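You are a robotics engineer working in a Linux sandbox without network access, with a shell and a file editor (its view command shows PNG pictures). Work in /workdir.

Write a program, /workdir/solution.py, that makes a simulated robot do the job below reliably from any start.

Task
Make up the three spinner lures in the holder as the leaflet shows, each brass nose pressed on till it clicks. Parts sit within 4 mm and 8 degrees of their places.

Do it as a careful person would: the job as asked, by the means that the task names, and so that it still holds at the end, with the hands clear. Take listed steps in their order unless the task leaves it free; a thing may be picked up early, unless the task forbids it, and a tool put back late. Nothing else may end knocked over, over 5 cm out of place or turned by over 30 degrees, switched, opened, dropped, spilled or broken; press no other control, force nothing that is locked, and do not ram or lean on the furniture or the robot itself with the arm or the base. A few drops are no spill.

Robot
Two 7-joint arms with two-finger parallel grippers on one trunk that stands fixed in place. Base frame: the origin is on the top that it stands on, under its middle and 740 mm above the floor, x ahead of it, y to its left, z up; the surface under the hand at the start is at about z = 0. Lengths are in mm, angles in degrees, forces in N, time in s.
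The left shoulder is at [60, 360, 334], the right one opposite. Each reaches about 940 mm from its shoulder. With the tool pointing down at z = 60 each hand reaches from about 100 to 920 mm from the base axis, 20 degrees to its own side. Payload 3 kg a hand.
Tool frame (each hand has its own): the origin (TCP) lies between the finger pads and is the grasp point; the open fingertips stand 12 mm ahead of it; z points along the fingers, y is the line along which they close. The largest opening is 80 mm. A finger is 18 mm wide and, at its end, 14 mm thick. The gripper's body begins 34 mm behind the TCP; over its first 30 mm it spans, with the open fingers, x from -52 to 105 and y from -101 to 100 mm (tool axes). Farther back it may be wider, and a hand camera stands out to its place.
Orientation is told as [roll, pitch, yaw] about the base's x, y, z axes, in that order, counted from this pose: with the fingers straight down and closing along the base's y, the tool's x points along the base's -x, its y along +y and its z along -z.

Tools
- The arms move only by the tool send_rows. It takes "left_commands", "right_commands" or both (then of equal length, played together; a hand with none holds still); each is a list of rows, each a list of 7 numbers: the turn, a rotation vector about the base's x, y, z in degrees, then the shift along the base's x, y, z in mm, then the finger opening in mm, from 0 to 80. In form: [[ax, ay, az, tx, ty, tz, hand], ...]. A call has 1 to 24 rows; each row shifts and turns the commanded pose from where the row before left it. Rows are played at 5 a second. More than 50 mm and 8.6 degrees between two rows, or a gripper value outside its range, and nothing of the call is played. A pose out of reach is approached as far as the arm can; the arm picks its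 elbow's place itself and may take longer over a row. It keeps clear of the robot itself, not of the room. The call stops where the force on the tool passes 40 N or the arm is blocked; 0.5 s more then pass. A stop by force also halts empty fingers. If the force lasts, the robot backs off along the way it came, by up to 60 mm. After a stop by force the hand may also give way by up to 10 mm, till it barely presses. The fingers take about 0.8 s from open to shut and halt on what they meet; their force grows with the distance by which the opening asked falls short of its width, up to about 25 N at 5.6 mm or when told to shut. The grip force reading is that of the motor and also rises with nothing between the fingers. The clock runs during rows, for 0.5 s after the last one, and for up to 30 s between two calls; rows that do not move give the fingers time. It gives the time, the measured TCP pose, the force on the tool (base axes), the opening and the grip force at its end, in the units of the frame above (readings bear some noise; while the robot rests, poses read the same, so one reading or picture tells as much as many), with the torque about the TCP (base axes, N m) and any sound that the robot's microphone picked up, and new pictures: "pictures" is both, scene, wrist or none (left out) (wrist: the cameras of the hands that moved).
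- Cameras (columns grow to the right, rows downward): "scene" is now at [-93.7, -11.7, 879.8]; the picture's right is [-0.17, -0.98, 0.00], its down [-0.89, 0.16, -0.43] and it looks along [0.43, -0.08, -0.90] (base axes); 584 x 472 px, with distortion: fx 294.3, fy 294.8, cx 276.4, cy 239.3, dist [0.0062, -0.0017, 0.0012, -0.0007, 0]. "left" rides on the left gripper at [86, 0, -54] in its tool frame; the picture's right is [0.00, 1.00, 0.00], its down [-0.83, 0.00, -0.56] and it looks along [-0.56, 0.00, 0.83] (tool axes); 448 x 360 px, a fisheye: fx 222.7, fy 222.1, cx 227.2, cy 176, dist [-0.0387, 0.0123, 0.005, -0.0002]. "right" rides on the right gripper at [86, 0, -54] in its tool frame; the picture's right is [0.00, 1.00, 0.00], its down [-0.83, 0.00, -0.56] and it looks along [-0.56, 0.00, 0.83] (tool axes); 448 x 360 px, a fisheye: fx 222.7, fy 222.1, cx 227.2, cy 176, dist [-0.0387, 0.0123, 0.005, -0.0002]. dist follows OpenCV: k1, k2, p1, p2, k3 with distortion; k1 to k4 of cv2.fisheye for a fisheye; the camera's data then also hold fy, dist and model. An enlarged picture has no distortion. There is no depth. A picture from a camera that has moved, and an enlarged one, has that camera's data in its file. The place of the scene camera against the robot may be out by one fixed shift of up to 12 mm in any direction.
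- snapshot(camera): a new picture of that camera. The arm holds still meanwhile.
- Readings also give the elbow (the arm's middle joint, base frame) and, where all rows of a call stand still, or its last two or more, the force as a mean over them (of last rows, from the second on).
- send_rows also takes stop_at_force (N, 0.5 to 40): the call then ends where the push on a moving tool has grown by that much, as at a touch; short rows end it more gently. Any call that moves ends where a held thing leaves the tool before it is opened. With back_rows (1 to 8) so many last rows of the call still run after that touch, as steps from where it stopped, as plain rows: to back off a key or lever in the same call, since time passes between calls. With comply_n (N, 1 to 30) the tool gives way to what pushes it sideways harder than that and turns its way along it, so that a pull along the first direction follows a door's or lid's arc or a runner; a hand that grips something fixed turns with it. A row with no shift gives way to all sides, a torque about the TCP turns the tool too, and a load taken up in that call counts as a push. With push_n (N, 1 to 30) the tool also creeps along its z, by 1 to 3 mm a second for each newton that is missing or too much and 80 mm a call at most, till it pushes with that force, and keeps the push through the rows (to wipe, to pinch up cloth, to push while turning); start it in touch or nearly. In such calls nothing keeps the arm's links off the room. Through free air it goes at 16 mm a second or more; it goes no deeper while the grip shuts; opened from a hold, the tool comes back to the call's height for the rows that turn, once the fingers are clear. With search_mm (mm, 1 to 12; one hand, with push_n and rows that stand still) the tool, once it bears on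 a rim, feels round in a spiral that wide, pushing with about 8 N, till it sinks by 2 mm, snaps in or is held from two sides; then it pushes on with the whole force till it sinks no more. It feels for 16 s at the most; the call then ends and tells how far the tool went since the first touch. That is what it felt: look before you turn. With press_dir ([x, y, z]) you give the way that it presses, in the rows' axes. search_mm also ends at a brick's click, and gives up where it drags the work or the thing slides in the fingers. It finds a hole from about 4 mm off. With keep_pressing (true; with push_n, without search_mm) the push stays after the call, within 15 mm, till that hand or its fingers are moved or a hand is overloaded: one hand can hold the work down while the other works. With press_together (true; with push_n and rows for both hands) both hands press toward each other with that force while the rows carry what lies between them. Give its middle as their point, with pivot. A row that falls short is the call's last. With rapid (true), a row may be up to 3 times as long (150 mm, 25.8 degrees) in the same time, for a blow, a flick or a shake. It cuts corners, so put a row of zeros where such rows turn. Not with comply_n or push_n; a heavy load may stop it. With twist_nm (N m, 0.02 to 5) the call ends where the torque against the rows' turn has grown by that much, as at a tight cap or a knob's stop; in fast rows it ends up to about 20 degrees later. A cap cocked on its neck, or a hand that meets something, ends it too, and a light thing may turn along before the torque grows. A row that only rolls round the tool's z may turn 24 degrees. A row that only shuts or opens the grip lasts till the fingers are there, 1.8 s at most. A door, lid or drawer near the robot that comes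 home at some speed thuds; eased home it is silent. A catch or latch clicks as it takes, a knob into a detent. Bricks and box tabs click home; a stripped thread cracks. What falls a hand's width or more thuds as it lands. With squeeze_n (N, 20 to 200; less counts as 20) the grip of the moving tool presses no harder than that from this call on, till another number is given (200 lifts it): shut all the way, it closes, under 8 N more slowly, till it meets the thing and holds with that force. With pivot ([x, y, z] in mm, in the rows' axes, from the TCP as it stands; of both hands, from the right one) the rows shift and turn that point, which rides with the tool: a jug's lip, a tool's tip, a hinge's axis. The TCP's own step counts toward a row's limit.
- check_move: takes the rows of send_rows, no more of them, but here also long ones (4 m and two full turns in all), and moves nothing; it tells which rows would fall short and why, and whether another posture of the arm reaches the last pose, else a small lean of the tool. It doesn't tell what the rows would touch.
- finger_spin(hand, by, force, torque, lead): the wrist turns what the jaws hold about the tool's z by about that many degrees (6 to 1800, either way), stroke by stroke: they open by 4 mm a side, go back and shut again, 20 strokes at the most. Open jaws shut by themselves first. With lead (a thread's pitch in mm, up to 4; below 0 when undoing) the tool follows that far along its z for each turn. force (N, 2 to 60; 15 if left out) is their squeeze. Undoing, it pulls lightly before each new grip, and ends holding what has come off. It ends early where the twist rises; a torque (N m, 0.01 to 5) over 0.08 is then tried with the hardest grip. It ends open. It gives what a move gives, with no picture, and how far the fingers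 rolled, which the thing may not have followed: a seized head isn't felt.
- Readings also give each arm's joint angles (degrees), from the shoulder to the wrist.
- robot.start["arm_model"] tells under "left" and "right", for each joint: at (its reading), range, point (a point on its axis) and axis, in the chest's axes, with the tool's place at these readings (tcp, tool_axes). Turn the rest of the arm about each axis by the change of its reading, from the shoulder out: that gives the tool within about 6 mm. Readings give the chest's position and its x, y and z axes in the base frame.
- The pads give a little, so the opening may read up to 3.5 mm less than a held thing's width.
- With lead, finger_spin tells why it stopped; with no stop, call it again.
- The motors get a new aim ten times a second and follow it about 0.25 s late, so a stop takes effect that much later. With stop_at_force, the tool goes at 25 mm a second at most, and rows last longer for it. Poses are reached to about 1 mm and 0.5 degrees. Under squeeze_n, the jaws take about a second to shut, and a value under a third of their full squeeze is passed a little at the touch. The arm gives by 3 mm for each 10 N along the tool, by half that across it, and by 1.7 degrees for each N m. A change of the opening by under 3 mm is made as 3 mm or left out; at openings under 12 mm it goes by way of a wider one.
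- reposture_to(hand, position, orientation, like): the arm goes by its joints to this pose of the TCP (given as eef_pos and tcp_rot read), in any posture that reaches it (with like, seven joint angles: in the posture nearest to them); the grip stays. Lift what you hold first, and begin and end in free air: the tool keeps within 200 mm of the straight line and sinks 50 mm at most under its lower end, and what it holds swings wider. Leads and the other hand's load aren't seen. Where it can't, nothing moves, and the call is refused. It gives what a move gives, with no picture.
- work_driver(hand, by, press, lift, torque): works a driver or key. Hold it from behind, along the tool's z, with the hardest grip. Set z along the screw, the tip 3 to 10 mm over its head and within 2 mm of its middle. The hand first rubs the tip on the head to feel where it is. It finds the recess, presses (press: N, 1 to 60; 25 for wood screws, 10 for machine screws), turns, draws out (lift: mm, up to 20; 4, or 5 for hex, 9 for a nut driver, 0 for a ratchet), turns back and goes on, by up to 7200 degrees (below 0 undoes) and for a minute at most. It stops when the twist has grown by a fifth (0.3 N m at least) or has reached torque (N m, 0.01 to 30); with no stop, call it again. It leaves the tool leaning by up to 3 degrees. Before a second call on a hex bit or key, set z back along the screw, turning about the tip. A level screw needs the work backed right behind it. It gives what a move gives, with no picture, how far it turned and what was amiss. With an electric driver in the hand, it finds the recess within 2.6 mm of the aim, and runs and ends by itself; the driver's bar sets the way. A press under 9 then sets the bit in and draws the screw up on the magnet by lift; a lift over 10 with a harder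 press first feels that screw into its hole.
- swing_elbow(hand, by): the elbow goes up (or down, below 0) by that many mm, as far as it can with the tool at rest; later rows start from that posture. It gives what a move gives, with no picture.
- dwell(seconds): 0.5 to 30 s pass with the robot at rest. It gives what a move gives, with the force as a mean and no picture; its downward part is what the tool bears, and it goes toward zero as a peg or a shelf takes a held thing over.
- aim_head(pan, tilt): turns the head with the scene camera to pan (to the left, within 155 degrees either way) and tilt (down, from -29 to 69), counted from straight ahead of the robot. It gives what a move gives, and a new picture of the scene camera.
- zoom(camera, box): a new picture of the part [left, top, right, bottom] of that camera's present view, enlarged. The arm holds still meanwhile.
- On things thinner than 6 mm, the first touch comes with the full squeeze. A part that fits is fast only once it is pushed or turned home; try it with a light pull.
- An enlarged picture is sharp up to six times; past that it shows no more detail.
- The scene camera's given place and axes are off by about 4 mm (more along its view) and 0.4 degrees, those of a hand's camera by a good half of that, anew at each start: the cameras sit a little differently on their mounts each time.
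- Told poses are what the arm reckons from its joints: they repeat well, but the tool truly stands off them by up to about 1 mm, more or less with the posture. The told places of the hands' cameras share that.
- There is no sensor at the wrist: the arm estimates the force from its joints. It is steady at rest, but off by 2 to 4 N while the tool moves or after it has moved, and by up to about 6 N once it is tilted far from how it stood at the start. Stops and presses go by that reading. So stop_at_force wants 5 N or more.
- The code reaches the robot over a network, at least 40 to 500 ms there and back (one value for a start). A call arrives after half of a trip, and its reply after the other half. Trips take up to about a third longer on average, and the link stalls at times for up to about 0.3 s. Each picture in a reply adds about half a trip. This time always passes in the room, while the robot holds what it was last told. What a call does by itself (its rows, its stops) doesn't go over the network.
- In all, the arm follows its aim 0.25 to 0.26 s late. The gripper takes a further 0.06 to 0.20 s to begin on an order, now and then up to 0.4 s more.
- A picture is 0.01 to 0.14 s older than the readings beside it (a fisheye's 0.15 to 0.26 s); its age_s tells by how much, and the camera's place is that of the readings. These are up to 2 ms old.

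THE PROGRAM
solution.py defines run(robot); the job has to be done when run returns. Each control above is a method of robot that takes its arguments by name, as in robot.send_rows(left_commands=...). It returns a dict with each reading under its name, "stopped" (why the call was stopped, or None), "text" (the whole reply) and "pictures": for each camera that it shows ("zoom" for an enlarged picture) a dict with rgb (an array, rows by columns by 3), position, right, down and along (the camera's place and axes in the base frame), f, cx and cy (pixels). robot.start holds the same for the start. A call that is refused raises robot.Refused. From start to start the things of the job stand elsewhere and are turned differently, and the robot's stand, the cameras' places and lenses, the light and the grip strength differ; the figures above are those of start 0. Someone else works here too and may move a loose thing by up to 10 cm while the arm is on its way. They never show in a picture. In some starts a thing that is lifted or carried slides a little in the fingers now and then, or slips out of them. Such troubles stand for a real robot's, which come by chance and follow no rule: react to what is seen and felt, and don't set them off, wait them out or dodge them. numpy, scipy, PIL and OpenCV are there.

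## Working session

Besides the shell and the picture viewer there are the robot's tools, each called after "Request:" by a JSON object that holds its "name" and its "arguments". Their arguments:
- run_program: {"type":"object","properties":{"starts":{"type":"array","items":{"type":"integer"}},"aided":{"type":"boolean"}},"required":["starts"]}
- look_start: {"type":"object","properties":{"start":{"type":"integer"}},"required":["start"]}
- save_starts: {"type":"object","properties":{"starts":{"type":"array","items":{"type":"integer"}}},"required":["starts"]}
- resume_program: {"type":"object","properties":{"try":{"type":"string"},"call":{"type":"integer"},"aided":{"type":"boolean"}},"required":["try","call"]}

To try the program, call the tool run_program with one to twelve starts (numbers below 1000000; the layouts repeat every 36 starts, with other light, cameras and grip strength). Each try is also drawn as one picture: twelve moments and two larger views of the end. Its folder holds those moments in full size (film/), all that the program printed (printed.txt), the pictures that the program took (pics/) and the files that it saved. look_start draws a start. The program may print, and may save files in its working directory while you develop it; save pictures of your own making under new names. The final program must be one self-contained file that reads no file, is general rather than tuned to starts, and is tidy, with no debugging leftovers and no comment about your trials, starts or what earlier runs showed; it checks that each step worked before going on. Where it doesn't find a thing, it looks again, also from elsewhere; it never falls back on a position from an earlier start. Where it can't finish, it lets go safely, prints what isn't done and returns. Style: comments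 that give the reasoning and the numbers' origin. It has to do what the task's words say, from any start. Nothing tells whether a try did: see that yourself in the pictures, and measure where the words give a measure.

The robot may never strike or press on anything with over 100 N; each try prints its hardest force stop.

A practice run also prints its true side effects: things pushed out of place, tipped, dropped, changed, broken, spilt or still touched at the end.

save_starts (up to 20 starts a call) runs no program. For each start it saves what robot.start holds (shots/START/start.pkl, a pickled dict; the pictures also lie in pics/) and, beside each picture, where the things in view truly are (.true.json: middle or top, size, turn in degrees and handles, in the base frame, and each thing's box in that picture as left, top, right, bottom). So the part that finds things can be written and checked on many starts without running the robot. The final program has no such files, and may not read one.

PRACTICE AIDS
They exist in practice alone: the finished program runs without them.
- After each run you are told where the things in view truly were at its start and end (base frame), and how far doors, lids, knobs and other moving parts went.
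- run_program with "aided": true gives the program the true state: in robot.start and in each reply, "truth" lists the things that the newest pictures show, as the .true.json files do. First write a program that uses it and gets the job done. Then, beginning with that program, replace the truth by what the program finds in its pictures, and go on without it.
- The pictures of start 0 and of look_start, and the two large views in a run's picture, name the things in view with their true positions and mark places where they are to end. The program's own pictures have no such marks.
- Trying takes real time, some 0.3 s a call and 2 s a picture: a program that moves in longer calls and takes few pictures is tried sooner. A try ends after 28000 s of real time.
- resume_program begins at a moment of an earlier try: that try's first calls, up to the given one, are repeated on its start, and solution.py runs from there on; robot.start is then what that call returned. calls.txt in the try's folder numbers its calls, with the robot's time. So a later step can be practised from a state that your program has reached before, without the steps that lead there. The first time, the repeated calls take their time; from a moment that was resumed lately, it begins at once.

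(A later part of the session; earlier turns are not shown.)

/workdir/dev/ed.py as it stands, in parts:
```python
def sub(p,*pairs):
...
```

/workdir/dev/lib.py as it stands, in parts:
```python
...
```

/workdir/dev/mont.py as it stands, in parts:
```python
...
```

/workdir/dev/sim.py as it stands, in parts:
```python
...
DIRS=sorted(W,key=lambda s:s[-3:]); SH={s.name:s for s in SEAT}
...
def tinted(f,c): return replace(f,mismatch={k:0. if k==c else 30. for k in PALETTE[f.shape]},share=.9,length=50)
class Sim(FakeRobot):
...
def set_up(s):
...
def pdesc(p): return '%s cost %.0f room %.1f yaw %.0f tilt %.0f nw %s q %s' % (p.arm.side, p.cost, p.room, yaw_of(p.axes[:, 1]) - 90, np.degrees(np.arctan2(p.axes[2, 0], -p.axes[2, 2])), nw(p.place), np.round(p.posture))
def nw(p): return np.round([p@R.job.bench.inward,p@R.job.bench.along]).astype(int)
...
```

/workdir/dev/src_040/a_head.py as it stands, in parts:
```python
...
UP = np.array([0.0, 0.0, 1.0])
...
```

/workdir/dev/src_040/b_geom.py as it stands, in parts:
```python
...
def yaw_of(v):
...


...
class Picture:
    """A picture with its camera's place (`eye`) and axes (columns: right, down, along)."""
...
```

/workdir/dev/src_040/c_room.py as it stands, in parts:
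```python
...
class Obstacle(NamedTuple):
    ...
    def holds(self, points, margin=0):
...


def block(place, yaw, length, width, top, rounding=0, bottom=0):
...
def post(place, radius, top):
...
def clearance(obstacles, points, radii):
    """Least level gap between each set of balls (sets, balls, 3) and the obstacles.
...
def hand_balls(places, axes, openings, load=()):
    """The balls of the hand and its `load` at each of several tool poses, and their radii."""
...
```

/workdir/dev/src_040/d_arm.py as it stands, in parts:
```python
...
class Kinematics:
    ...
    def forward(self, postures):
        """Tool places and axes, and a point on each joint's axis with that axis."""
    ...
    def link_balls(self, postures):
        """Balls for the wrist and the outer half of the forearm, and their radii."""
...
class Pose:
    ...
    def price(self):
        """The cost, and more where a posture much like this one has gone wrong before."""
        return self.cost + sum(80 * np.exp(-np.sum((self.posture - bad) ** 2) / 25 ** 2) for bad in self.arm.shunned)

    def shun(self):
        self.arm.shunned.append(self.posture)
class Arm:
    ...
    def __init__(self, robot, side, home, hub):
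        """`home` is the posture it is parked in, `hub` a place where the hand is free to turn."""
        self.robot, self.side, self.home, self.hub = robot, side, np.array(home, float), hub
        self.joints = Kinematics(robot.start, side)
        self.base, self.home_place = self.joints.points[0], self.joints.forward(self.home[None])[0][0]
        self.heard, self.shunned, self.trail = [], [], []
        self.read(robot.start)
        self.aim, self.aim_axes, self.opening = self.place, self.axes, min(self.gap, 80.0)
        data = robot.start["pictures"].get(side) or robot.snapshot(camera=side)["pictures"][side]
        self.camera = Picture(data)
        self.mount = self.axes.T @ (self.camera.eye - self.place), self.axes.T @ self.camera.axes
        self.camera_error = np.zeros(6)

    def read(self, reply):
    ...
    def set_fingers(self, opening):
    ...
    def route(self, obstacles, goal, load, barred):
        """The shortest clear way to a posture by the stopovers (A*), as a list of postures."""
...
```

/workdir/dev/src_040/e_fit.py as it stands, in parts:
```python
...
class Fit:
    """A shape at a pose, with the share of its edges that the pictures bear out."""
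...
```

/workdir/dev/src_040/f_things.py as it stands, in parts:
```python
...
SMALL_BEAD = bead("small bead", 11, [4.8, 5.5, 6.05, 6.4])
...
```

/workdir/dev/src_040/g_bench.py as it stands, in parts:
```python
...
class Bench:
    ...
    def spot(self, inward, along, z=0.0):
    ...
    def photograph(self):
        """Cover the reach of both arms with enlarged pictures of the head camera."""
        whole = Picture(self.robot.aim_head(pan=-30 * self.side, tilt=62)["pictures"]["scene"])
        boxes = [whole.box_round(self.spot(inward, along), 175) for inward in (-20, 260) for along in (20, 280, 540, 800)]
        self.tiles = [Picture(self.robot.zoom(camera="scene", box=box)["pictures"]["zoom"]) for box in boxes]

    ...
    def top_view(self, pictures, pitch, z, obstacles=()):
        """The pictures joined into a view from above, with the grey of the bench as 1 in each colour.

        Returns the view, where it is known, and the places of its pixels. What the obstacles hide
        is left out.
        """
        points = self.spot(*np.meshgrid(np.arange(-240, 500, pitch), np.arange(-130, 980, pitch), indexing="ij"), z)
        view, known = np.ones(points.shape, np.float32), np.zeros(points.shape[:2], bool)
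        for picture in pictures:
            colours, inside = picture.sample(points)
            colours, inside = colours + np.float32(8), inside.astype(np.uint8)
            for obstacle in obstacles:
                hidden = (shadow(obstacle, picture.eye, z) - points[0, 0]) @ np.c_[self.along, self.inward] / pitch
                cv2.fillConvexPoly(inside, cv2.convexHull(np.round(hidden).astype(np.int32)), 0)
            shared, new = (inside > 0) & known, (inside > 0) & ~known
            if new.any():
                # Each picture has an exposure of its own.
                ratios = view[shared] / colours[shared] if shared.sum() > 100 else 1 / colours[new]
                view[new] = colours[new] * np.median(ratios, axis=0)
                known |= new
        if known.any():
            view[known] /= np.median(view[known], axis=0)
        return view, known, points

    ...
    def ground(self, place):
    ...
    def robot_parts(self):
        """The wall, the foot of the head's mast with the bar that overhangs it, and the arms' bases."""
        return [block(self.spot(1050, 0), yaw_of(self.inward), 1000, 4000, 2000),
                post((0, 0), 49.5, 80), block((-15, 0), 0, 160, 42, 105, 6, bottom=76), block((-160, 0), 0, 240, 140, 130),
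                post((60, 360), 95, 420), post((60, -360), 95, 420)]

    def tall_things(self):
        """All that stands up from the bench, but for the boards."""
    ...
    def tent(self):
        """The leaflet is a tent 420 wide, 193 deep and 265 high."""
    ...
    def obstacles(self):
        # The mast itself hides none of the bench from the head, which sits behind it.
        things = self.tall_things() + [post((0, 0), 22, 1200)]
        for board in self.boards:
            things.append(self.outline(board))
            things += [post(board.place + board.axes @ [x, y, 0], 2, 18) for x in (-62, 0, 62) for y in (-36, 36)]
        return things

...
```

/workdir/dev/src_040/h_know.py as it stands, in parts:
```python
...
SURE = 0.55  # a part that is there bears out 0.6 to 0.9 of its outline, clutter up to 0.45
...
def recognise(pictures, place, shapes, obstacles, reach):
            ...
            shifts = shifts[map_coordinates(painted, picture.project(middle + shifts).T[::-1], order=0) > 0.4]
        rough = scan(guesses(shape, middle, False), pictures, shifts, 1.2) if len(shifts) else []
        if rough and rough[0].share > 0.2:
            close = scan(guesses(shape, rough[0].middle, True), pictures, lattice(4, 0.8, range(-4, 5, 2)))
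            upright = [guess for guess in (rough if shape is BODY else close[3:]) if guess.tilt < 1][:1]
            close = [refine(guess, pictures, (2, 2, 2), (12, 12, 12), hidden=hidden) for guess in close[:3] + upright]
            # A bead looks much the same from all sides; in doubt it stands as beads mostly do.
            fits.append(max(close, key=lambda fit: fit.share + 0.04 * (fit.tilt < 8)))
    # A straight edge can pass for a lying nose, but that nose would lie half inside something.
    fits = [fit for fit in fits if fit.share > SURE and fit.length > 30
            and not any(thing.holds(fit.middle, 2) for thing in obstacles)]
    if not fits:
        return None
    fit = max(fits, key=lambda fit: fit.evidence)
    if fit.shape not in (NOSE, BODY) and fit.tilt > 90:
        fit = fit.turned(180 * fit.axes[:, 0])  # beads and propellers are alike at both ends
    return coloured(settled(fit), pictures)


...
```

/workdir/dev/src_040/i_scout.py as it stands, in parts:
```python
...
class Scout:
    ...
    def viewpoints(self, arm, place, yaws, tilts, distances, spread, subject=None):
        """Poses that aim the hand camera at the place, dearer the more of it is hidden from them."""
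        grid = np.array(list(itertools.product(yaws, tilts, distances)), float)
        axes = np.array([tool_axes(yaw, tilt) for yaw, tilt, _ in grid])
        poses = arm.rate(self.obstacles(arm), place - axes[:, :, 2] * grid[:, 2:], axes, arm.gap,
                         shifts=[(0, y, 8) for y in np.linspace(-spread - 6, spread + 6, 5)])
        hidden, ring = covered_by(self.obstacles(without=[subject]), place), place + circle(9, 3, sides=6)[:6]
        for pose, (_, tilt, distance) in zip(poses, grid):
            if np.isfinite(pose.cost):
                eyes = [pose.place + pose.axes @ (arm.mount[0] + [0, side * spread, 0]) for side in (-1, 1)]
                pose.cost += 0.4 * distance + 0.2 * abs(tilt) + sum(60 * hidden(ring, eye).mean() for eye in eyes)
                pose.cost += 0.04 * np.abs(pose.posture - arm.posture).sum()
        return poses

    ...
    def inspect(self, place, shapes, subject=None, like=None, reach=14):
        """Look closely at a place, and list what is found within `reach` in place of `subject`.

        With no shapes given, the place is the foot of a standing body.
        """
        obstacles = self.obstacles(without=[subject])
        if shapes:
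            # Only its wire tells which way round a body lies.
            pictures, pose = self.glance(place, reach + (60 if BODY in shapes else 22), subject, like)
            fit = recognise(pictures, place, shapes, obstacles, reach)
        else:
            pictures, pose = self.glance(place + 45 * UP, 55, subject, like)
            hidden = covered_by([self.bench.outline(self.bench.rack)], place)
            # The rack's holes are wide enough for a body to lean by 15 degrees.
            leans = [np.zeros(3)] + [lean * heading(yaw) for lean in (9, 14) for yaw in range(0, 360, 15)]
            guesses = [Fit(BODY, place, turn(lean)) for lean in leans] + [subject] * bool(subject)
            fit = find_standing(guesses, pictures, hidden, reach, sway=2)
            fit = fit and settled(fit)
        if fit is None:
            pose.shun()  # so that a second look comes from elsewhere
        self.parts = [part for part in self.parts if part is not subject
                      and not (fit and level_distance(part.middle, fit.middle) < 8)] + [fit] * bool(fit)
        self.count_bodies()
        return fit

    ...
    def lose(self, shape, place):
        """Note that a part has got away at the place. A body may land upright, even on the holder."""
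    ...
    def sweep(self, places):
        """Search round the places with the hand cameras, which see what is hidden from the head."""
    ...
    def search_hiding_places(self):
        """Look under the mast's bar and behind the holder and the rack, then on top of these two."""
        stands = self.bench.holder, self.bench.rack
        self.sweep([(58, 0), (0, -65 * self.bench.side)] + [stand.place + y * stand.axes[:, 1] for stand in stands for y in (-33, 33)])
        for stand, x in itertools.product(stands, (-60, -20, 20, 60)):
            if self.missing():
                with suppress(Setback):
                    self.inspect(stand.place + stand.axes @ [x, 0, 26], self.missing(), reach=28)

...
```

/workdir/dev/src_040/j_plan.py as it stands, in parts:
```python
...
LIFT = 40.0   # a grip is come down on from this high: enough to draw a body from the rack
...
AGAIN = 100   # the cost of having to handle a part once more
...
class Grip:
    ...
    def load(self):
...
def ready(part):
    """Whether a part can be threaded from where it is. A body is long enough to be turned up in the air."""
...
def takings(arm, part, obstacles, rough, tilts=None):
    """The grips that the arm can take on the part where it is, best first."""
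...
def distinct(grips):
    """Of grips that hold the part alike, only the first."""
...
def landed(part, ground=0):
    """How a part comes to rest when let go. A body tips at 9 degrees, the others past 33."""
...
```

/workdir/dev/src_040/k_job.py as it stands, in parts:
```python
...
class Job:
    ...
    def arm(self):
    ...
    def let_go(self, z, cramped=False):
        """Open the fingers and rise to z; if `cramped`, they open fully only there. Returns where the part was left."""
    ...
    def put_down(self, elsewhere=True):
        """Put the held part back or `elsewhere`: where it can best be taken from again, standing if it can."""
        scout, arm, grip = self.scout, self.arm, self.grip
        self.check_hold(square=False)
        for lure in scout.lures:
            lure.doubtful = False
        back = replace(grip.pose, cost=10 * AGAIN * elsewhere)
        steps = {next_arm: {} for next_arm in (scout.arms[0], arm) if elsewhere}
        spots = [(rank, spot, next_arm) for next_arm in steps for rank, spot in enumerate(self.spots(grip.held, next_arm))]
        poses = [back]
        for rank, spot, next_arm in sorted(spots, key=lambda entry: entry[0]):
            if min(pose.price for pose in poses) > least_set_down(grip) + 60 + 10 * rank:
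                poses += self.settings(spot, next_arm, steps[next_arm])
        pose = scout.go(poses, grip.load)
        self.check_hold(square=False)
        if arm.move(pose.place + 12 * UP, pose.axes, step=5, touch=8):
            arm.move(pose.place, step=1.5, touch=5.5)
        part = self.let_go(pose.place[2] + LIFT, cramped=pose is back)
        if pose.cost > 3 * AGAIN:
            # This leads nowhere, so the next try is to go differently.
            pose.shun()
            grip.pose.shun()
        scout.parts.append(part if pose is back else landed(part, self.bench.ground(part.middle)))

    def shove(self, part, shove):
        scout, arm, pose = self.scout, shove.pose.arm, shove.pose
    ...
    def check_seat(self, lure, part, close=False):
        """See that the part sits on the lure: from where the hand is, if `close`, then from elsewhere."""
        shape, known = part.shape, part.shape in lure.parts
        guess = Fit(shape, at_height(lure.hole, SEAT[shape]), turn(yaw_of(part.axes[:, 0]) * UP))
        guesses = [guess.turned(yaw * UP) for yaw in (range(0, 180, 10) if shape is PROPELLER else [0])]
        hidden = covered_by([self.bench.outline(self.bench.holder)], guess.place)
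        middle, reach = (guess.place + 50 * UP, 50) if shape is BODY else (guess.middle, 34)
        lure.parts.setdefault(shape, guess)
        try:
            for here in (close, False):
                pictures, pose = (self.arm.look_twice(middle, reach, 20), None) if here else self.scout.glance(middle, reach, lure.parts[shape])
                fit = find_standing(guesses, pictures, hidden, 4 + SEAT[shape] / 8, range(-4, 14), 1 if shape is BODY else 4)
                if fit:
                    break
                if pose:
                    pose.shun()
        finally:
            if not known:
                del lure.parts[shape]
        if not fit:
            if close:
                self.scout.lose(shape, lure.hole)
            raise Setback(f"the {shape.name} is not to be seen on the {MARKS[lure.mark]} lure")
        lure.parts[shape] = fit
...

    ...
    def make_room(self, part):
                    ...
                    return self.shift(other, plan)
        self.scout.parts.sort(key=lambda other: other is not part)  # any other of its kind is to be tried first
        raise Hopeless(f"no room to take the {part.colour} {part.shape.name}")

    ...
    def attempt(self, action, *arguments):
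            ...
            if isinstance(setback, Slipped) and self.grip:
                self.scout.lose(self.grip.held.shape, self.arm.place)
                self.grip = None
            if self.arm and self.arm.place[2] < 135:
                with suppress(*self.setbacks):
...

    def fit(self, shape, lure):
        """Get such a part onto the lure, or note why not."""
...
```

```bash
cd /workdir && sed -n 238,276p runs/040_start337/log.txt | cut -c1-250; python dev/t337.py 2>&1 | cut -c1-200
```

```text
[1104 1740s]  shift? propeller [148.14 108.09  17.  ]  82 Grip 6s
[1104 1740s]  choose False (14.8, 'right cost 77 room 3.8 yaw 9 tilt -12 at [151.59 108.66  30.91] q [ 81.  18.  -3. 142. -34.  19. 101.]') 6s
[1118 1768s]  inspect right nw [181.  28.] gold propeller share 0.80 at [146.26 109.35  12.  ] tilt 0.0 yaw 9 | ('gold propeller', array([0.26, 0.35, 0.  ]), 0) 2s
[1118 1768s]  shift? propeller [146.26 109.35  17.  ]  78 Grip 2s
[1118 1768s]  choose False (14.8, 'right cost 72 room 4.2 yaw 9 tilt -12 at [153.17 110.49  27.11] q [ 81.  19.  -3. 141. -34.  19. 101.]') 2s
[1118 1768s]  pick propeller 14.8 right cost 72 room 4.2 yaw 9 tilt -12 at [153.17 110.49  27.11] q [ 81.  19.  -3. 141. -34.  19. 101.]
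[1127 1786s] PRINT the fingers missed the propeller
[1128 1788s]  shift? propeller [146.26 109.35  17.  ]  109 Grip 8s
[1128 1788s]  choose True (16.8, 'left cost 58 room 4.1 yaw -171 tilt -24 at [146.26 109.35  28.12] q [  67.   -1.   -0.  170.   56.   29. -157.]') 8s
[1141 1816s]  inspect left nw [181.  26.] gold propeller share 0.82 at [134.98  95.7   17.59] tilt 90.0 yaw 20 | ('gold propeller', array([ 0.28, -0.59, -0.41]), 90) 3s
[1141 1816s]  shift? propeller [133.28 100.41  17.59]  174 Grip 4s
[1141 1816s]  choose False (22, 'left cost 55 room 7.0 yaw -160 tilt -24 at [133.28 100.41  28.12] q [  72.   -1.   -0.  170.   69.   26. -155.]') 4s
[1141 1816s]  pick propeller 22 left cost 55 room 7.0 yaw -160 tilt -24 at [133.28 100.41  28.12] q [  72.   -1.   -0.  170.   69.   26. -155.]
[1147 1833s]   gap 9.8 held [4.02 5.   9.26]
[1150 1840s]   let go at [169.6  21.3  28.6] F [ 0.4 -1.7 -0.8] gap 9.8 tilt -24 part [173.91  18.73  18.51] tilt 90
[1152 1844s]  shift? propeller [169.56  21.2   17.61]  138 Grip 2s
[1152 1844s]  choose False (48.6, 'right cost 106 room 2.2 yaw -210 tilt -24 at [173.04  19.22  28.12] q [  72.   11.   -0.  152.   65.   26. -140.]') 2s
[1162 1862s]  inspect right nw [135. 105.] gold propeller share 0.79 at [173.35  18.67  17.58] tilt 90.0 yaw 61 | ('gold propeller', array([-0.01,  0.12, -0.42]), 90) 2s
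[1162 1862s]  shift? propeller [168.99  21.12  17.58]  139 Grip 1s
[1162 1862s]  choose False (48.6, 'right cost 107 room 2.2 yaw -209 tilt -24 at [172.48  19.16  28.12] q [  72.   11.   -0.  152.   64.   26. -140.]') 1s
[1162 1862s]  pick propeller 48.6 right cost 107 room 2.2 yaw -209 tilt -24 at [172.48  19.16  28.12] q [  72.   11.   -0.  152.   64.   26. -140.]
[1162 1862s]    travel: no clear way for the right arm [  65.  -10.    4.  167.   85.   24. -132.] [  72.   11.   -0.  152.   64.   26. -140.]
[1162 1862s] PRINT no arm finds a way there
[1163 1866s]  shift? propeller [168.99  21.12  17.58]  139 Grip 2s
[1163 1866s]  choose False (22, 'left cost 39 room 15.0 yaw -119 tilt -30 at [168.99  21.12  28.39] q [  72.    7.    0.  158.  107.   22. -151.]') 2s
[1173 1884s]  inspect left nw [134. 105.] gold propeller share 0.65 at [173.68  18.9   17.73] tilt 90.0 yaw 60 | ('gold propeller', array([ 0.36,  0.42, -0.27]), 90) 2s
[1173 1884s]  shift? propeller [169.36  21.42  17.73]  139 Grip 1s
[1173 1884s]  choose False (22, 'left cost 39 room 15.0 yaw -120 tilt -30 at [169.36  21.42  28.39] q [  72.    7.    0.  158.  106.   23. -151.]') 1s
[1173 1884s]  pick propeller 22 left cost 39 room 15.0 yaw -120 tilt -30 at [169.36  21.42  28.39] q [  72.    7.    0.  158.  106.   23. -151.]
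[1181 1899s]   gap 9.8 held [4.6  5.   9.46]
[1184 1906s]   let go at [170.3  21.8  28.7] F [ 0.3 -0.8  0.8] gap 9.8 tilt -30 part [174.27  18.61  18.23] tilt 90
[1186 1909s]  shift? propeller [169.94  21.12  17.73]  139 Grip 2s
[1186 1909s]  choose False (22, 'left cost 39 room 15.0 yaw -120 tilt -30 at [169.94  21.12  28.39] q [  72.    7.    0.  158.  106.   23. -151.]') 2s
[1191 1915s]  inspect left nw [135. 105.] gold propeller share 0.64 at [174.45  18.78  17.78] tilt 90.0 yaw 60 | ('gold propeller', array([ 0.13,  0.29, -0.22]), 90) 1s
[1191 1915s]  shift? propeller [170.13  21.29  17.78]  139 Grip 1s
[1191 1915s]  choose False (22, 'left cost 39 room 15.0 yaw -120 tilt -30 at [170.13  21.29  28.39] q [  72.    7.    0.  158.  106.   23. -151.]') 1s
[1191 1915s]  pick propeller 22 left cost 39 room 15.0 yaw -120 tilt -30 at [170.13  21.29  28.39] q [  72.    7.    0.  158.  106.   23. -151.]
[1197 1928s]   gap 9.8 held [5.48 5.   9.35]
[1200 1934s]   let go at [169.9  21.   28.8] F [-0.5 -2.2 -0.7] gap 9.8 tilt -30 part [174.27  18.51  17.98] tilt 90
[ 275.1  -149.15    0.  ]
[[ 0.5   0.06 -0.86]
 [ 0.86  0.1   0.5 ]
 [ 0.12 -0.99  0.  ]]
42.7 left cost 189 room 1.7 yaw -30 tilt 12 nw [136 109] q [ 71.   8.  -0. 156.  18.  26.  24.] set 100
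38.3 left cost 181 room 1.8 yaw -60 tilt 36 nw [136 102] q [ 70.  17.  -0. 139.   7.  59.   4.] set 100
24.3 left cost 181 room 3.7 yaw 90 tilt 50 nw [140 100] q [ 66.   6.   0. 166. 152.  42.   5.] set 100
32.2 left cost 171 room 2.8 yaw -165 tilt 24 nw [141 109] q [ 73.   7.   0. 157. -60.  28. -35.] set 100
41.9 left cost 170 room 2.4 yaw -45 tilt 12 nw [135 102] q [ 72.   7.  -0. 157.  12.  27.  16.] set 100
41.9 left cost 167 room 3.1 yaw -15 tilt 24 nw [132  99] q [ 68.   9.  -0. 153.  32.  38.  24.] set 100
41.9 left cost 153 room 1.8 yaw -45 tilt 12 nw [135 101] q [ 72.   8.  -0. 157.  12.  27.  15.] set 100
24.3 left cost 155 room 3.4 yaw 90 tilt 50 nw [140 100] q [ 66.   7.   0. 166. 152.  43.   5.] set 100
10.0 left cost 161 room 2.1 yaw 60 tilt 50 nw [142 103] q [ 57.   9.   0. 161. 109.  46.  12.] set 100
41.9 left cost 159 room 3.3 yaw -45 tilt 12 nw [135  98] q [ 72.   7.  -0. 157.  12.  27.  16.] set 100
42.7 left cost 146 room 2.3 yaw -210 tilt -30 nw [136 109] q [  66.   14.   -0.  146.   23.   48. -164.] set 26
41.9 left cost 153 room 2.6 yaw -15 tilt 24 nw [132  99] q [ 68.  10.  -0. 153.  33.  37.  23.] set 100
42.7 right cost 196 room 1.7 yaw -210 tilt -12 nw [136 109] q [  76.   10.   -0.  154.   45.   17. -117.] set 100
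42.7 right cost 195 room 1.7 yaw -30 tilt 12 nw [136 109] q [ 77.  10.  -1. 154.  45.  17.  63.] set 100
42.7 right cost 188 room 1.9 yaw -30 tilt 36 nw [136 109] q [ 65.  12.  -0. 150.  72.  38.  30.] set 100
38.3 right cost 186 room 1.8 yaw -60 tilt 36 nw [136 102] q [ 72.  11.   0. 153. 108.  27.  28.] set 100
42.7 right cost 186 room 2.1 yaw -30 tilt 24 nw [134  98] q [ 74.  11.  -0. 152.  65.  26.  42.] set 100
42.7 right cost 185 room 2.1 yaw -210 tilt -24 nw [134  98] q [  73.   11.   -0.  152.   65.   26. -138.] set 57
42.7 right cost 184 room 2.0 yaw -210 tilt -30 nw [134 102] q [  70.   11.    0.  151.   70.   32. -145.] set 45
42.7 right cost 182 room 2.1 yaw -210 tilt -24 nw [136 109] q [  72.   11.   -0.  152.   64.   26. -138.] set 26
42.7 right cost 181 room 2.0 yaw -30 tilt 36 nw [134 102] q [ 67.  12.  -0. 150.  73.  38.  30.] set 100
42.7 right cost 181 room 2.1 yaw -30 tilt 24 nw [136 109] q [ 72.  11.  -0. 152.  64.  26.  42.] set 100
42.7 right cost 180 room 2.1 yaw -30 tilt 36 nw [134  98] q [ 67.  13.  -0. 150.  74.  37.  29.] set 100
42.7 right cost 180 room 2.1 yaw -210 tilt -30 nw [136 109] q [  69.   11.   -0.  151.   69.   32. -145.] set 24
[62] pick propeller tilt 90 [135 105] open 49 left cost 77 room 6.3 yaw -210 tilt -24 nw [135 105] q [  68.   11.   -0.  150.   23.   41. -162.]
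left 0 [169.71  21.21  12.  ] left cost 142 room 2.0 yaw 45 tilt 50 nw [145 105] q [ 54.  11.  -0. 157.  90.  49.  15.]
left 1 [265.17  53.03   0.  ] left cost 232 room 6.1 yaw -120 tilt -24 nw [225 150] q [  57.   11.    0.  155.   84.   21. -144.]
left 2 [ 106.07 -148.49    0.  ] left cost 264 room 4.4 yaw 75 tilt 0 nw [-26 178] q [  75.   24.    8.  135.   -9.   22. -194.]
left 3 [243.95  95.46   0.  ] left cost 97 room 14.7 yaw 90 tilt 45 nw [247  98] q [ 44.   7.   0. 167. 130.  41.   7.]
left 4 [ 127.28 -106.07    0.  ] None
left 5 [  53.03 -137.89    0.  ] left cost 379 room 7.7 yaw -15 tilt 45 nw [-55 143] q [ 78.  32.  -0. 119.  46.  62.  29.]
right 0 [169.71  21.21  12.  ] left cost 157 room 2.0 yaw 45 tilt 50 nw [145 105] q [ 54.  11.  -0. 157.  90.  49.  15.]
right 1 [243.95  95.46   0.  ] left cost 368 room 14.7 yaw 90 tilt 45 nw [247  98] q [ 44.   7.   0. 167. 130.  41.   7.]
right 2 [265.17  53.03   0.  ] left cost 421 room 6.1 yaw -120 tilt -24 nw [225 150] q [  57.   11.    0.  155.   84.   21. -144.]
right 3 [265.17 137.89   0.  ] left cost 376 room 4.8 yaw 75 tilt 50 nw [294  85] q [ 26.  10.  -0. 165.  97.  49.   7.]
right 4 [148.49  63.64  12.  ] left cost 365 room 9.1 yaw 45 tilt 50 nw [160  60] q [ 53.   8.   0. 164.  91.  49.  10.]
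right 5 [233.35 -21.21   0.  ] None
```

```bash
cd /workdir && cat > /tmp/e.py <<'EOF'
exec(open('/workdir/dev/ed.py').read())
sub('d_arm.py',
('''        return self.cost + sum(80 * np.exp(-np.sum((self.posture - bad) ** 2) / 25 ** 2) for bad in self.arm.shunned)

''','''        return self.cost + self.surcharge(self.arm.shunned)

    def surcharge(self, postures):
        return sum(80 * np.exp(-np.sum((self.posture - other) ** 2) / 25 ** 2) for other in postures)

'''),
('''        self.heard, self.shunned, self.trail = [], [], []
''','''        self.heard, self.trail = [], []
        self.shunned, self.fruitless = [], []  # postures that went wrong, and those from which nothing was seen
'''))
sub('i_scout.py',
('''                pose.cost += 0.04 * np.abs(pose.posture - arm.posture).sum()
''','''                pose.cost += 0.04 * np.abs(pose.posture - arm.posture).sum() + pose.surcharge(arm.fruitless)
'''),
('''            pose.shun()  # so that a second look comes from elsewhere
''','''            pose.arm.fruitless.append(pose.posture)  # so that a second look comes from elsewhere
'''),
('''        """Look under the mast's bar and behind the holder and the rack, then on top of these two."""
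        stands = self.bench.holder, self.bench.rack
        self.sweep([(58, 0), (0, -65 * self.bench.side)] + [stand.place + y * stand.axes[:, 1] for stand in stands for y in (-33, 33)])
''','''        """Look round the mast and behind the holder and the rack, then on top of these two."""
        stands, side = (self.bench.holder, self.bench.rack), self.bench.side
        self.sweep([(58, 0), (0, -65 * side), (-50, 75 * side)])
        self.sweep([stand.place + y * stand.axes[:, 1] for stand in stands for y in (-33, 33)])
'''))
sub('h_know.py',
('''    # A straight edge can pass for a lying nose, but that nose would lie half inside something.
    fits = [fit for fit in fits if fit.share > SURE and fit.length > 30
            and not any(thing.holds(fit.middle, 2) for thing in obstacles)]
''','''    # A straight edge or a hole's rim can pass for a part, but that part would lie half inside something.
    fits = [fit for fit in fits if fit.share > SURE and fit.length > 30
            and not any(thing.holds(fit.middle, 2) or thing.holds(fit.middle - 3 * UP, -3) for thing in obstacles)]
'''))
sub('g_bench.py',
('''for inward in (-20, 260) for along in (20, 280, 540, 800)]''','''for inward in (-20, 260) for along in range(-100, 900, 230)]'''),
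('''np.arange(-130, 980, pitch)''','''np.arange(-220, 980, pitch)'''),
('''        """The wall, the foot of the head's mast with the bar that overhangs it, and the arms' bases."""
        return [block(self.spot(1050, 0), yaw_of(self.inward), 1000, 4000, 2000),
                post((0, 0), 49.5, 80), block((-15, 0), 0, 160, 42, 105, 6, bottom=76), block((-160, 0), 0, 240, 140, 130),
                post((60, 360), 95, 420), post((60, -360), 95, 420)]
''','''        """The wall, the arms' bases and the head's mast, as the cameras show them."""
        things = [block(self.spot(1050, 0), yaw_of(self.inward), 1000, 4000, 2000), post((60, 360), 95, 420), post((60, -360), 95, 420)]
        # The mast's foot is overhung by a bar with a round rear end. From there it leans back by 160.
        things += [post((0, 0), 49.5, 80), block((-15, 0), 0, 160, 42, 105, 6, bottom=76), block((-80, 0), 0, 0, 0, 112, 43, bottom=76)]
        return things + [block((-32 * k - 16, 0), 0, 32, 0, 250 + 146 * k, 24, bottom=104 + 146 * k) for k in range(5)]
'''),
('''        # The mast itself hides none of the bench from the head, which sits behind it.
        things = self.tall_things() + [post((0, 0), 22, 1200)]
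''','''        things = self.tall_things()
'''))
sub('k_job.py',
('''        part = self.let_go(pose.place[2] + LIFT, cramped=pose is back)
        if pose.cost > 3 * AGAIN:
            # This leads nowhere, so the next try is to go differently.
            pose.shun()
            grip.pose.shun()
        scout.parts.append(part if pose is back else landed(part, self.bench.ground(part.middle)))
''','''        part = self.let_go(pose.place[2] + LIFT, cramped=pose is back)
        scout.parts.append(part if pose is back else landed(part, self.bench.ground(part.middle)))
        # Where this may have led nowhere, the next try is to go differently.
        if pose.cost > 3 * AGAIN:
            pose.shun()
        if pose.cost > 3 * AGAIN or not ready(scout.parts[-1]):
            grip.pose.shun()
'''),
('''                if pose:
                    pose.shun()
''','''                if pose:
                    pose.arm.fruitless.append(pose.posture)
'''),
('''        self.scout.parts.sort(key=lambda other: other is not part)  # any other of its kind is to be tried first
''','''        # It is struck off the map, so that any other of its kind is tried or searched for first.
        self.scout.parts.remove(part)
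        self.scout.blanks.append(part.middle)
'''),
('''                self.scout.lose(self.grip.held.shape, self.arm.place)
                self.grip = None
''','''                grip, self.grip = self.grip, None
                self.scout.lose(grip.held.shape, self.arm.place)
                with suppress(*self.setbacks):
                    self.arm.set_fingers(grip.opening)  # an eye or a blade is too thin to be felt, and may still be caught
'''))
EOF
python /tmp/e.py && ./mk.sh dev/hook.py && (AT=-54,70 V=1 PREP=1 python dev/sim.py 13:0 | cut -c1-220 | tail -20)
```

```text
Still running in the background as job /tmp/bash_jobs.1000/b28a45c2caa4 (pid 29168).
```

```bash
cd /workdir; cat /tmp/bash_jobs.1000/b28a45c2caa4/stdout /tmp/bash_jobs.1000/b28a45c2caa4/stderr; ps aux | grep python | head; kill -- -$(cat /tmp/bash_jobs.1000/b28a45c2caa4/pid); (AT=-54,70 V=1 PREP=1 timeout 100 python dev/sim.py 13:0 2>&1 | cut -c1-220 | head -40)
```

```text
agent    29204  0.0  0.0   4320  2704 ?        S    19:04   0:00 grep python
[148] PRINT moving the yellow small bead to where there is more room
[150] PRINT no arm finds a way there
[150] PRINT moving the yellow small bead to where there is more room
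[156] pick small bead tilt 0 [ 11 -88] open 19 left cost 81 room 3.9 yaw 90 tilt 45 nw [ 16 -92] q [ 119.    6.   -0.  170. -149.   41.   -4.]
[156] PRINT no arm finds a way there
[157] PRINT moving the yellow small bead to where there is more room
[162] pick small bead tilt 0 [ 11 -88] open 19 left cost 81 room 3.9 yaw 90 tilt 45 nw [ 16 -92] q [ 119.    6.   -0.  170. -149.   41.   -4.]
[162] PRINT no arm finds a way there
[163] PRINT moving the yellow small bead to where there is more room
[168] pick small bead tilt 0 [ 11 -88] open 19 left cost 77 room 3.8 yaw -255 tilt 50 nw [ 15 -94] q [ 127.    8.   -0.  169. -126.   48.   -3.]
[168] PRINT no arm finds a way there
[169] PRINT sweeping the yellow small bead out into the open
[176] pick body tilt 0 [190 346] open 14 left cost 20 room 15.0 yaw -240 tilt -45 nw [190 346] q [  57.   49.    0.   77.   -2.   99. -183.]
[183] shove small bead [ 11 -88] by [17 17] stroke [[-71.0, 124.0, 32.0], [-43.0, 124.0, 32.0]] -45 left cost 37 room 8.9 yaw 90 tilt 24 nw [  38 -138] q [ 114.   -0.   -1.  168. -135.   13.  -22.]
[183] PRINT no arm finds a way there
[186]   to left cost 22 room 15.0 yaw -180 tilt -45 nw [-15 240] q [  68.   30.   -0.  113.   46.   66. -143.]
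```

```bash
cd /workdir && cat > /tmp/t.py <<'EOF'
import faulthandler,sys,os; faulthandler.dump_traceback_later(110,exit=True)
sys.argv=['x','13:0']
exec(open('/workdir/dev/sim.py').read())
EOF
cat src/*.py > /tmp/all.py; AT=-54,70 V=1 PREP=1 timeout 130 python /tmp/t.py 2>&1 | cut -c1-220 | tail -32
```

```text
[148] PRINT moving the yellow small bead to where there is more room
[150] PRINT no arm finds a way there
[150] PRINT moving the yellow small bead to where there is more room
[156] pick small bead tilt 0 [ 11 -88] open 19 left cost 81 room 3.9 yaw 90 tilt 45 nw [ 16 -92] q [ 119.    6.   -0.  170. -149.   41.   -4.]
[156] PRINT no arm finds a way there
[157] PRINT moving the yellow small bead to where there is more room
[162] pick small bead tilt 0 [ 11 -88] open 19 left cost 81 room 3.9 yaw 90 tilt 45 nw [ 16 -92] q [ 119.    6.   -0.  170. -149.   41.   -4.]
[162] PRINT no arm finds a way there
[163] PRINT moving the yellow small bead to where there is more room
[168] pick small bead tilt 0 [ 11 -88] open 19 left cost 77 room 3.8 yaw -255 tilt 50 nw [ 15 -94] q [ 127.    8.   -0.  169. -126.   48.   -3.]
[168] PRINT no arm finds a way there
[169] PRINT sweeping the yellow small bead out into the open
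[176] pick body tilt 0 [190 346] open 14 left cost 20 room 15.0 yaw -240 tilt -45 nw [190 346] q [  57.   49.    0.   77.   -2.   99. -183.]
[183] shove small bead [ 11 -88] by [17 17] stroke [[-71.0, 124.0, 32.0], [-43.0, 124.0, 32.0]] -45 left cost 37 room 8.9 yaw 90 tilt 24 nw [  38 -138] q [ 114.   -0.   -1.  168. -135.   13.  -22.]
[183] PRINT no arm finds a way there
[186]   to left cost 22 room 15.0 yaw -180 tilt -45 nw [-15 240] q [  68.   30.   -0.  113.   46.   66. -143.]
Timeout (0:01:50)!
Thread 0x00007f6708760780 (most recent call first):
  File "<string>", line 45 in unit
  File "<string>", line 73 in turn_between
  File "<string>", line 286 in refine
  File "<string>", line 310 in solve
  File "<string>", line 432 in rate
  File "<string>", line 1648 in rated
  File "<string>", line 1662 in takings
  File "<string>", line 2251 in sweep_out
  File "<string>", line 2329 in attempt
  File "<string>", line 2279 in prepare
  File "<string>", line 2362 in do
  File "<string>", line 122 in one
  File "<string>", line 131 in <module>
  File "/tmp/t.py", line 3 in <module>
```

```bash
cd /workdir && cat > dev/t_wall.py <<'EOF'
import sys; sys.argv=['x']
exec(open('/workdir/dev/sim.py').read().split("if __name__=='__main__'")[0])
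P=builtins.print
R=Sim(DIRS[13],0); job=R.job=Job(R); sc=job.scout; sc.set_up(); b=job.bench; arm=sc.arms[0]
def pic(n):
    j=json.load(open(f'runs/041_start373/pics/{n}.json')); j['rgb']=cv2.imread(f'runs/041_start373/pics/{n}.png')[...,::-1]; return Picture(j)
p=pic('017_scene')
for u,v in ((246,163),(330,172),(400,180),(160,412)):
    ray=p.axes@np.r_[(np.array([u,v])-p.centre)/p.focal,1]; X=p.eye-ray*p.eye[2]/ray[2]; P(u,v,X,nw(X))
a=np.array([38.25,2.53,0.15,97.78,21.89,107.18,-140.2]); c=np.array([5.6,-30.1,-1.65,136.08,24.19,105.5,-140.7])
for s in np.linspace(0,1,6):
    q=(a+s*(c-a))[None]; pl,ax,pts,_=arm.joints.forward(q); H,r=hand_balls(pl,ax,80.); L,rl=arm.joints.link_balls(q)
    P('%.1f'%s,'tcp',pl[0],nw(pl[0]),'hand n max %.0f'%(H[0]@b.inward+r).max(),'links',(L[0]@b.inward+rl),'elbow',nw(pts[0,3]),'tent',clearance(b.tent(),H,r))
EOF
python dev/t_wall.py; cat runs/041_start373/printed.txt | head -5; cp runs/041_start373/film/*.png /tmp/; ls runs/041_start373/film; python dev/mont.py v/a.png 3 1 runs/041_start373/film/0[6-8]*
```

```text
246 163 [ 93.41 653.93   0.  ] [ 528 -396]
330 172 [330.76 473.19  -0.  ] [ 568 -101]
400 180 [522.59 324.55   0.  ] [599 140]
160 412 [-461.23   83.5     0.  ] [-267 -385]
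0.0 tcp [379.96   0.11 450.15] [269 269] hand n max 422 links [455.26 391.28 412.   400.72] elbow [ 308 -116] tent [15.]
0.2 tcp [387.09  59.91 452.18] [316 231] hand n max 483 links [503.66 441.94 449.9  427.  ] elbow [ 311 -154] tent [15.]
0.4 tcp [384.19 116.43 450.21] [354 189] hand n max 534 links [541.65 483.26 478.29 444.11] elbow [ 306 -190] tent [15.]
0.6 tcp [372.55 167.86 444.18] [382 145] hand n max 574 links [568.77 514.7  496.84 451.94] elbow [ 292 -225] tent [15.]
0.8 tcp [353.8  212.74 434.09] [401 100] hand n max 603 links [585.02 536.17 505.71 450.83] elbow [ 271 -256] tent [15.]
1.0 tcp [329.81 250.07 419.98] [410  56] hand n max 620 links [590.92 548.07 505.52 441.54] elbow [ 244 -281] tent [15.]
(380, 0, 450) 180 -35 [[  38.24862635    2.53466889    0.14841873   97.7807274    21.89265789
   107.18416266 -140.2171374 ]] [0.92023193]
(330, 250, 420) 215 -40 [[   5.59976896  -30.13515716   -1.65411511  136.0770771    24.19232624
   105.47879712 -140.68486075]] [1.46392758]
the left arm stopped (left hand): the force on the tool passed its limit at 40 N (the readings are from after the stop); the commanded pose is now the measured one
00_0s.png
01_6s.png
02_6s.png
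03_13s.png
04_19s.png
05_25s.png
06_25s.png
07_27s.png
08_31s.png
09_33s.png
10_33s.png
11_33s.png
```

View /workdir/v/a.png

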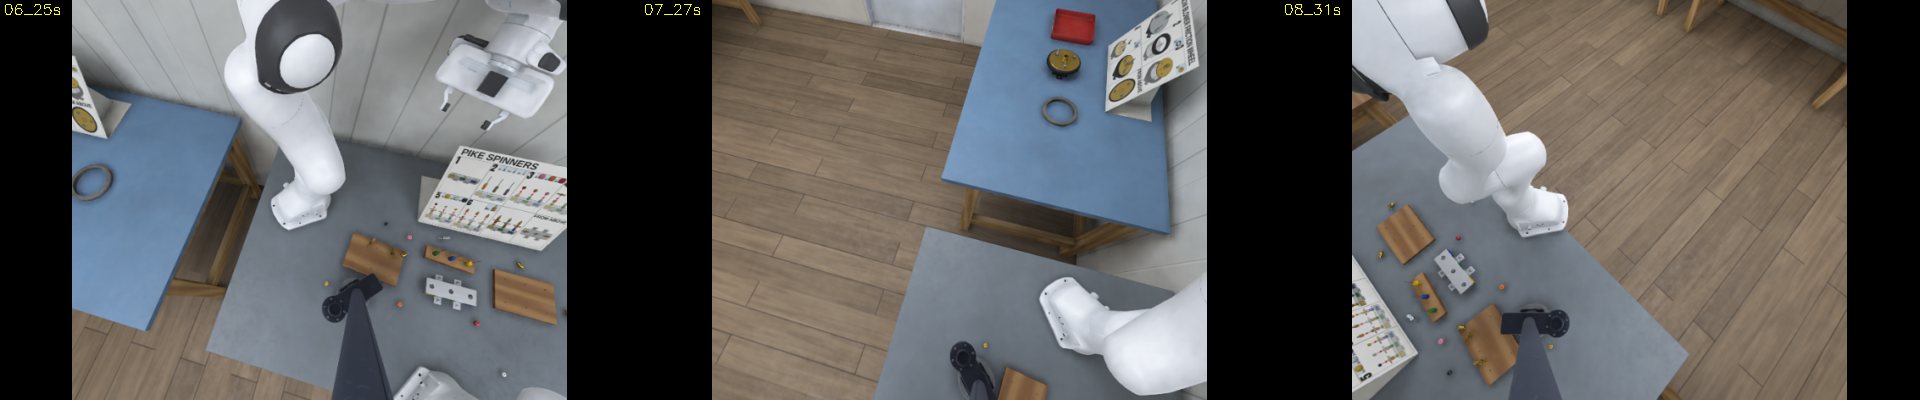

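```bash
cd /workdir && cat > dev/t_gate.py <<'EOF'
import sys; sys.argv=['x']
exec(open('/workdir/dev/sim.py').read().split("if __name__=='__main__'")[0])
P=builtins.print
R=Sim(DIRS[13],0); job=R.job=Job(R); sc=job.scout; sc.set_up(); sc.unsure=[]; b=job.bench; arm=sc.arms[0]
sc.parts=[p for p in R.parts]
P(arm.joints.limits.T)
for q in ([90,-45,0,162,0,63,0],[90,-40,0,168,0,52,0],[90,-35,0,165,0,40,0],[90,-30,0,160,0,30,0]):
    pl,ax,pts,_=arm.joints.forward(np.array([q],float)); P(q,pl[0],'tilt',ax[0,:,2],'elbow',pts[0,3],'wrist',pts[0,5])
goals=[]
for x,y in ((-54,70),(-20,65),(-90,75),(-60,110),(-110,120),(-30,150),(10,70),(-130,60)):
    part=tinted(Fit(SMALL_BEAD,np.array([x,y,0.]),np.eye(3)),'yellow')
    gs=distinct(takings(arm,part,sc.obstacles(arm),True)); gs=sorted(gs,key=lambda g:g.pose.cost)[:3]
    vs=sorted(sc.viewpoints(arm,part.middle,np.arange(0,360,30),(-30,-15,0,15,30,45),(55,85,125,175),28),key=lambda p:p.cost)[:3]
    for k,ps in (('grip',[g.pose for g in gs]),('view',vs)):
        for p in ps:
            if np.isfinite(p.cost): goals.append(((x,y),k,p))
pickle.dump([(a,k,p.posture,pdesc(p)) for a,k,p in goals],open('/tmp/goals.pkl','wb'))
for a,k,p in goals:
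    try: arm.route(sc.obstacles(arm),p.posture,(),[]); ok='ok'
    except Setback: ok='NO'
    P(a,k,ok,pdesc(p))
EOF
time timeout 500 python dev/t_gate.py
```

```text
[[-164.  -99. -164.    6. -164.  -33. -209.]
 [ 164.   99.  164.  174.  164.  179.  119.]]
[90, -45, 0, 162, 0, 63, 0] [ 59.95  57.51 307.94] tilt [-0. -0. -1.] elbow [ 60.1  525.11 615.7 ] wrist [ 60.07 145.49 514.88]
[90, -40, 0, 168, 0, 52, 0] [ 59.95  58.54 250.68] tilt [-0. -0. -1.] elbow [ 60.1  499.92 629.02] wrist [ 60.07 146.51 457.61]
[90, -35, 0, 165, 0, 40, 0] [ 59.95   3.88 267.94] tilt [-0.   -0.17 -0.98] elbow [ 60.1  473.67 640.09] wrist [ 60.07 126.45 456.45]
[90, -30, 0, 160, 0, 30, 0] [ 59.95 -54.11 300.83] tilt [-0.   -0.34 -0.94] elbow [ 60.09 446.55 648.83] wrist [ 60.07  99.34 465.19]
(-54, 70) grip NO left cost 77 room 3.8 yaw -255 tilt 50 nw [ 15 -94] q [ 127.    8.   -0.  169. -126.   48.   -3.]
(-54, 70) grip NO left cost 81 room 3.9 yaw 90 tilt 45 nw [ 16 -92] q [ 119.    6.   -0.  170. -149.   41.   -4.]
(-54, 70) grip NO left cost 91 room 6.8 yaw -255 tilt 50 nw [ 17 -97] q [ 128.    8.   -0.  169. -125.   48.   -3.]
(-54, 70) view NO left cost 80 room 15.0 yaw -90 tilt -30 nw [  31 -107] q [ 113.    5.    0.  166. -148.   22. -190.]
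(-54, 70) view NO left cost 103 room 15.0 yaw -210 tilt 45 nw [ -21 -207] q [146.   1.   5. 155. -44.  60. -24.]
(-54, 70) view NO left cost 105 room 14.4 yaw -240 tilt 45 nw [  27 -146] q [138.   4.   0. 169. -95.  44. -10.]
(-20, 65) view ok left cost 102 room 15.0 yaw 0 tilt 45 nw [119  27] q [ 63.  -3.  -0. 160.  48.  58.  24.]
(-20, 65) view ok left cost 114 room 13.5 yaw -180 tilt -30 nw [94  2] q [  77.  -18.   -0.  168.   42.   46. -137.]
(-20, 65) view NO left cost 135 room 2.8 yaw -210 tilt 45 nw [   0 -180] q [145.  -3.   2. 160. -47.  58. -24.]
(-90, 75) grip NO left cost 39 room 13.8 yaw -255 tilt 50 nw [  -9 -120] q [ 133.    9.   -0.  166. -118.   48.   -5.]
(-90, 75) grip NO left cost 54 room 4.6 yaw 90 tilt 45 nw [  -9 -118] q [ 126.    7.   -0.  167. -140.   40.   -6.]
(-90, 75) grip NO left cost 58 room 7.8 yaw -255 tilt 45 nw [  -8 -122] q [ 130.    8.   -0.  165. -119.   41.   -8.]
(-90, 75) view NO left cost 73 room 6.3 yaw -240 tilt 45 nw [  -1 -154] q [140.  12.  -0. 163. -95.  44.  -8.]
(-90, 75) view NO left cost 77 room 15.0 yaw -90 tilt -30 nw [   9 -136] q [ 121.    6.   -1.  164. -139.   22. -193.]
(-90, 75) view NO left cost 77 room 5.5 yaw 90 tilt 30 nw [   9 -136] q [ 120.    6.   -0.  164. -138.   22.  -13.]
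(-60, 110) grip NO left cost 36 room 15.0 yaw -225 tilt 50 nw [  35 -124] q [138.  10.   0. 165. -83.  50.  -7.]
(-60, 110) grip NO left cost 37 room 13.1 yaw -225 tilt 45 nw [  35 -122] q [134.   7.   0. 166. -85.  45.  -9.]
(-60, 110) grip NO left cost 39 room 15.0 yaw -90 tilt -30 nw [  35 -120] q [ 116.    3.   -0.  167. -145.   22. -191.]
(-60, 110) view NO left cost 88 room 15.0 yaw -210 tilt 45 nw [  12 -206] q [147.   4.   5. 159. -47.  56. -17.]
(-60, 110) view NO left cost 108 room 15.0 yaw -210 tilt 45 nw [   3 -240] q [149.  -1.   9. 157. -39.  62. -21.]
(-60, 110) view NO left cost 110 room 14.4 yaw -210 tilt 30 nw [  13 -205] q [145. -18.   1. 167. -35.  50. -37.]
(-110, 120) grip NO left cost 30 room 9.9 yaw -210 tilt 50 nw [   6 -166] q [145.  15.   1. 155. -58.  55. -11.]
(-110, 120) grip NO left cost 31 room 15.0 yaw -225 tilt 45 nw [   7 -165] q [143.  10.   0. 161. -74.  47. -12.]
(-110, 120) grip NO left cost 32 room 12.0 yaw -225 tilt 36 nw [   7 -163] q [136.   7.   0. 164. -76.  37. -16.]
(-110, 120) view NO left cost 54 room 15.0 yaw -210 tilt 45 nw [  -3 -200] q [145.  16.   3. 154. -54.  51. -11.]
(-110, 120) view NO left cost 65 room 15.0 yaw -240 tilt 30 nw [  14 -189] q [135.   5.   0. 166. -90.  29. -18.]
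(-110, 120) view NO left cost 68 room 15.0 yaw -240 tilt 45 nw [  17 -200] q [146.  11.   4. 164. -85.  46.  -7.]
(-30, 150) grip NO left cost 37 room 9.8 yaw -195 tilt 50 nw [  83 -130] q [137.  10.   0. 164. -54.  53.  -6.]
(-30, 150) grip NO left cost 38 room 9.9 yaw -195 tilt 45 nw [  84 -129] q [134.   7.   0. 166. -56.  48.  -7.]
(-30, 150) grip NO left cost 88 room 2.0 yaw -180 tilt 50 nw [  80 -133] q [135.  12.   0. 160. -41.  56.  -7.]
(-30, 150) view NO left cost 118 room 15.0 yaw -210 tilt 45 nw [  53 -247] q [151.  -7.  13. 164. -35.  61. -20.]
(10, 70) view ok left cost 90 room 6.9 yaw 0 tilt 45 nw [119  20] q [ 64.   4.  -0. 160.  52.  54.  19.]
(10, 70) view ok left cost 93 room 15.0 yaw -30 tilt 45 nw [89 77] q [ 68.  11.   0. 140.  28.  70.  19.]
(10, 70) view ok left cost 99 room 15.0 yaw 0 tilt 45 nw [144  45] q [ 58.  -2.  -0. 158.  43.  60.  23.]
(-130, 60) grip NO left cost 67 room 3.9 yaw -255 tilt 50 nw [ -46 -141] q [ 137.   12.   -0.  160. -112.   47.   -9.]
(-130, 60) grip NO left cost 82 room 6.9 yaw -255 tilt 50 nw [ -44 -143] q [ 138.   12.   -0.  160. -111.   47.   -9.]
(-130, 60) view NO left cost 64 room 7.6 yaw -240 tilt 45 nw [ -39 -172] q [142.  15.  -0. 157. -89.  44. -12.]
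(-130, 60) view NO left cost 68 room 15.0 yaw 90 tilt 45 nw [ -22 -162] q [ 136.   11.   -0.  164. -130.   42.   -5.]
(-130, 60) view NO left cost 72 room 15.0 yaw -240 tilt 45 nw [ -34 -192] q [145.  10.   2. 159. -82.  46. -16.]
real	0m27.723s
user	0m27.388s
sys	0m0.442s
```

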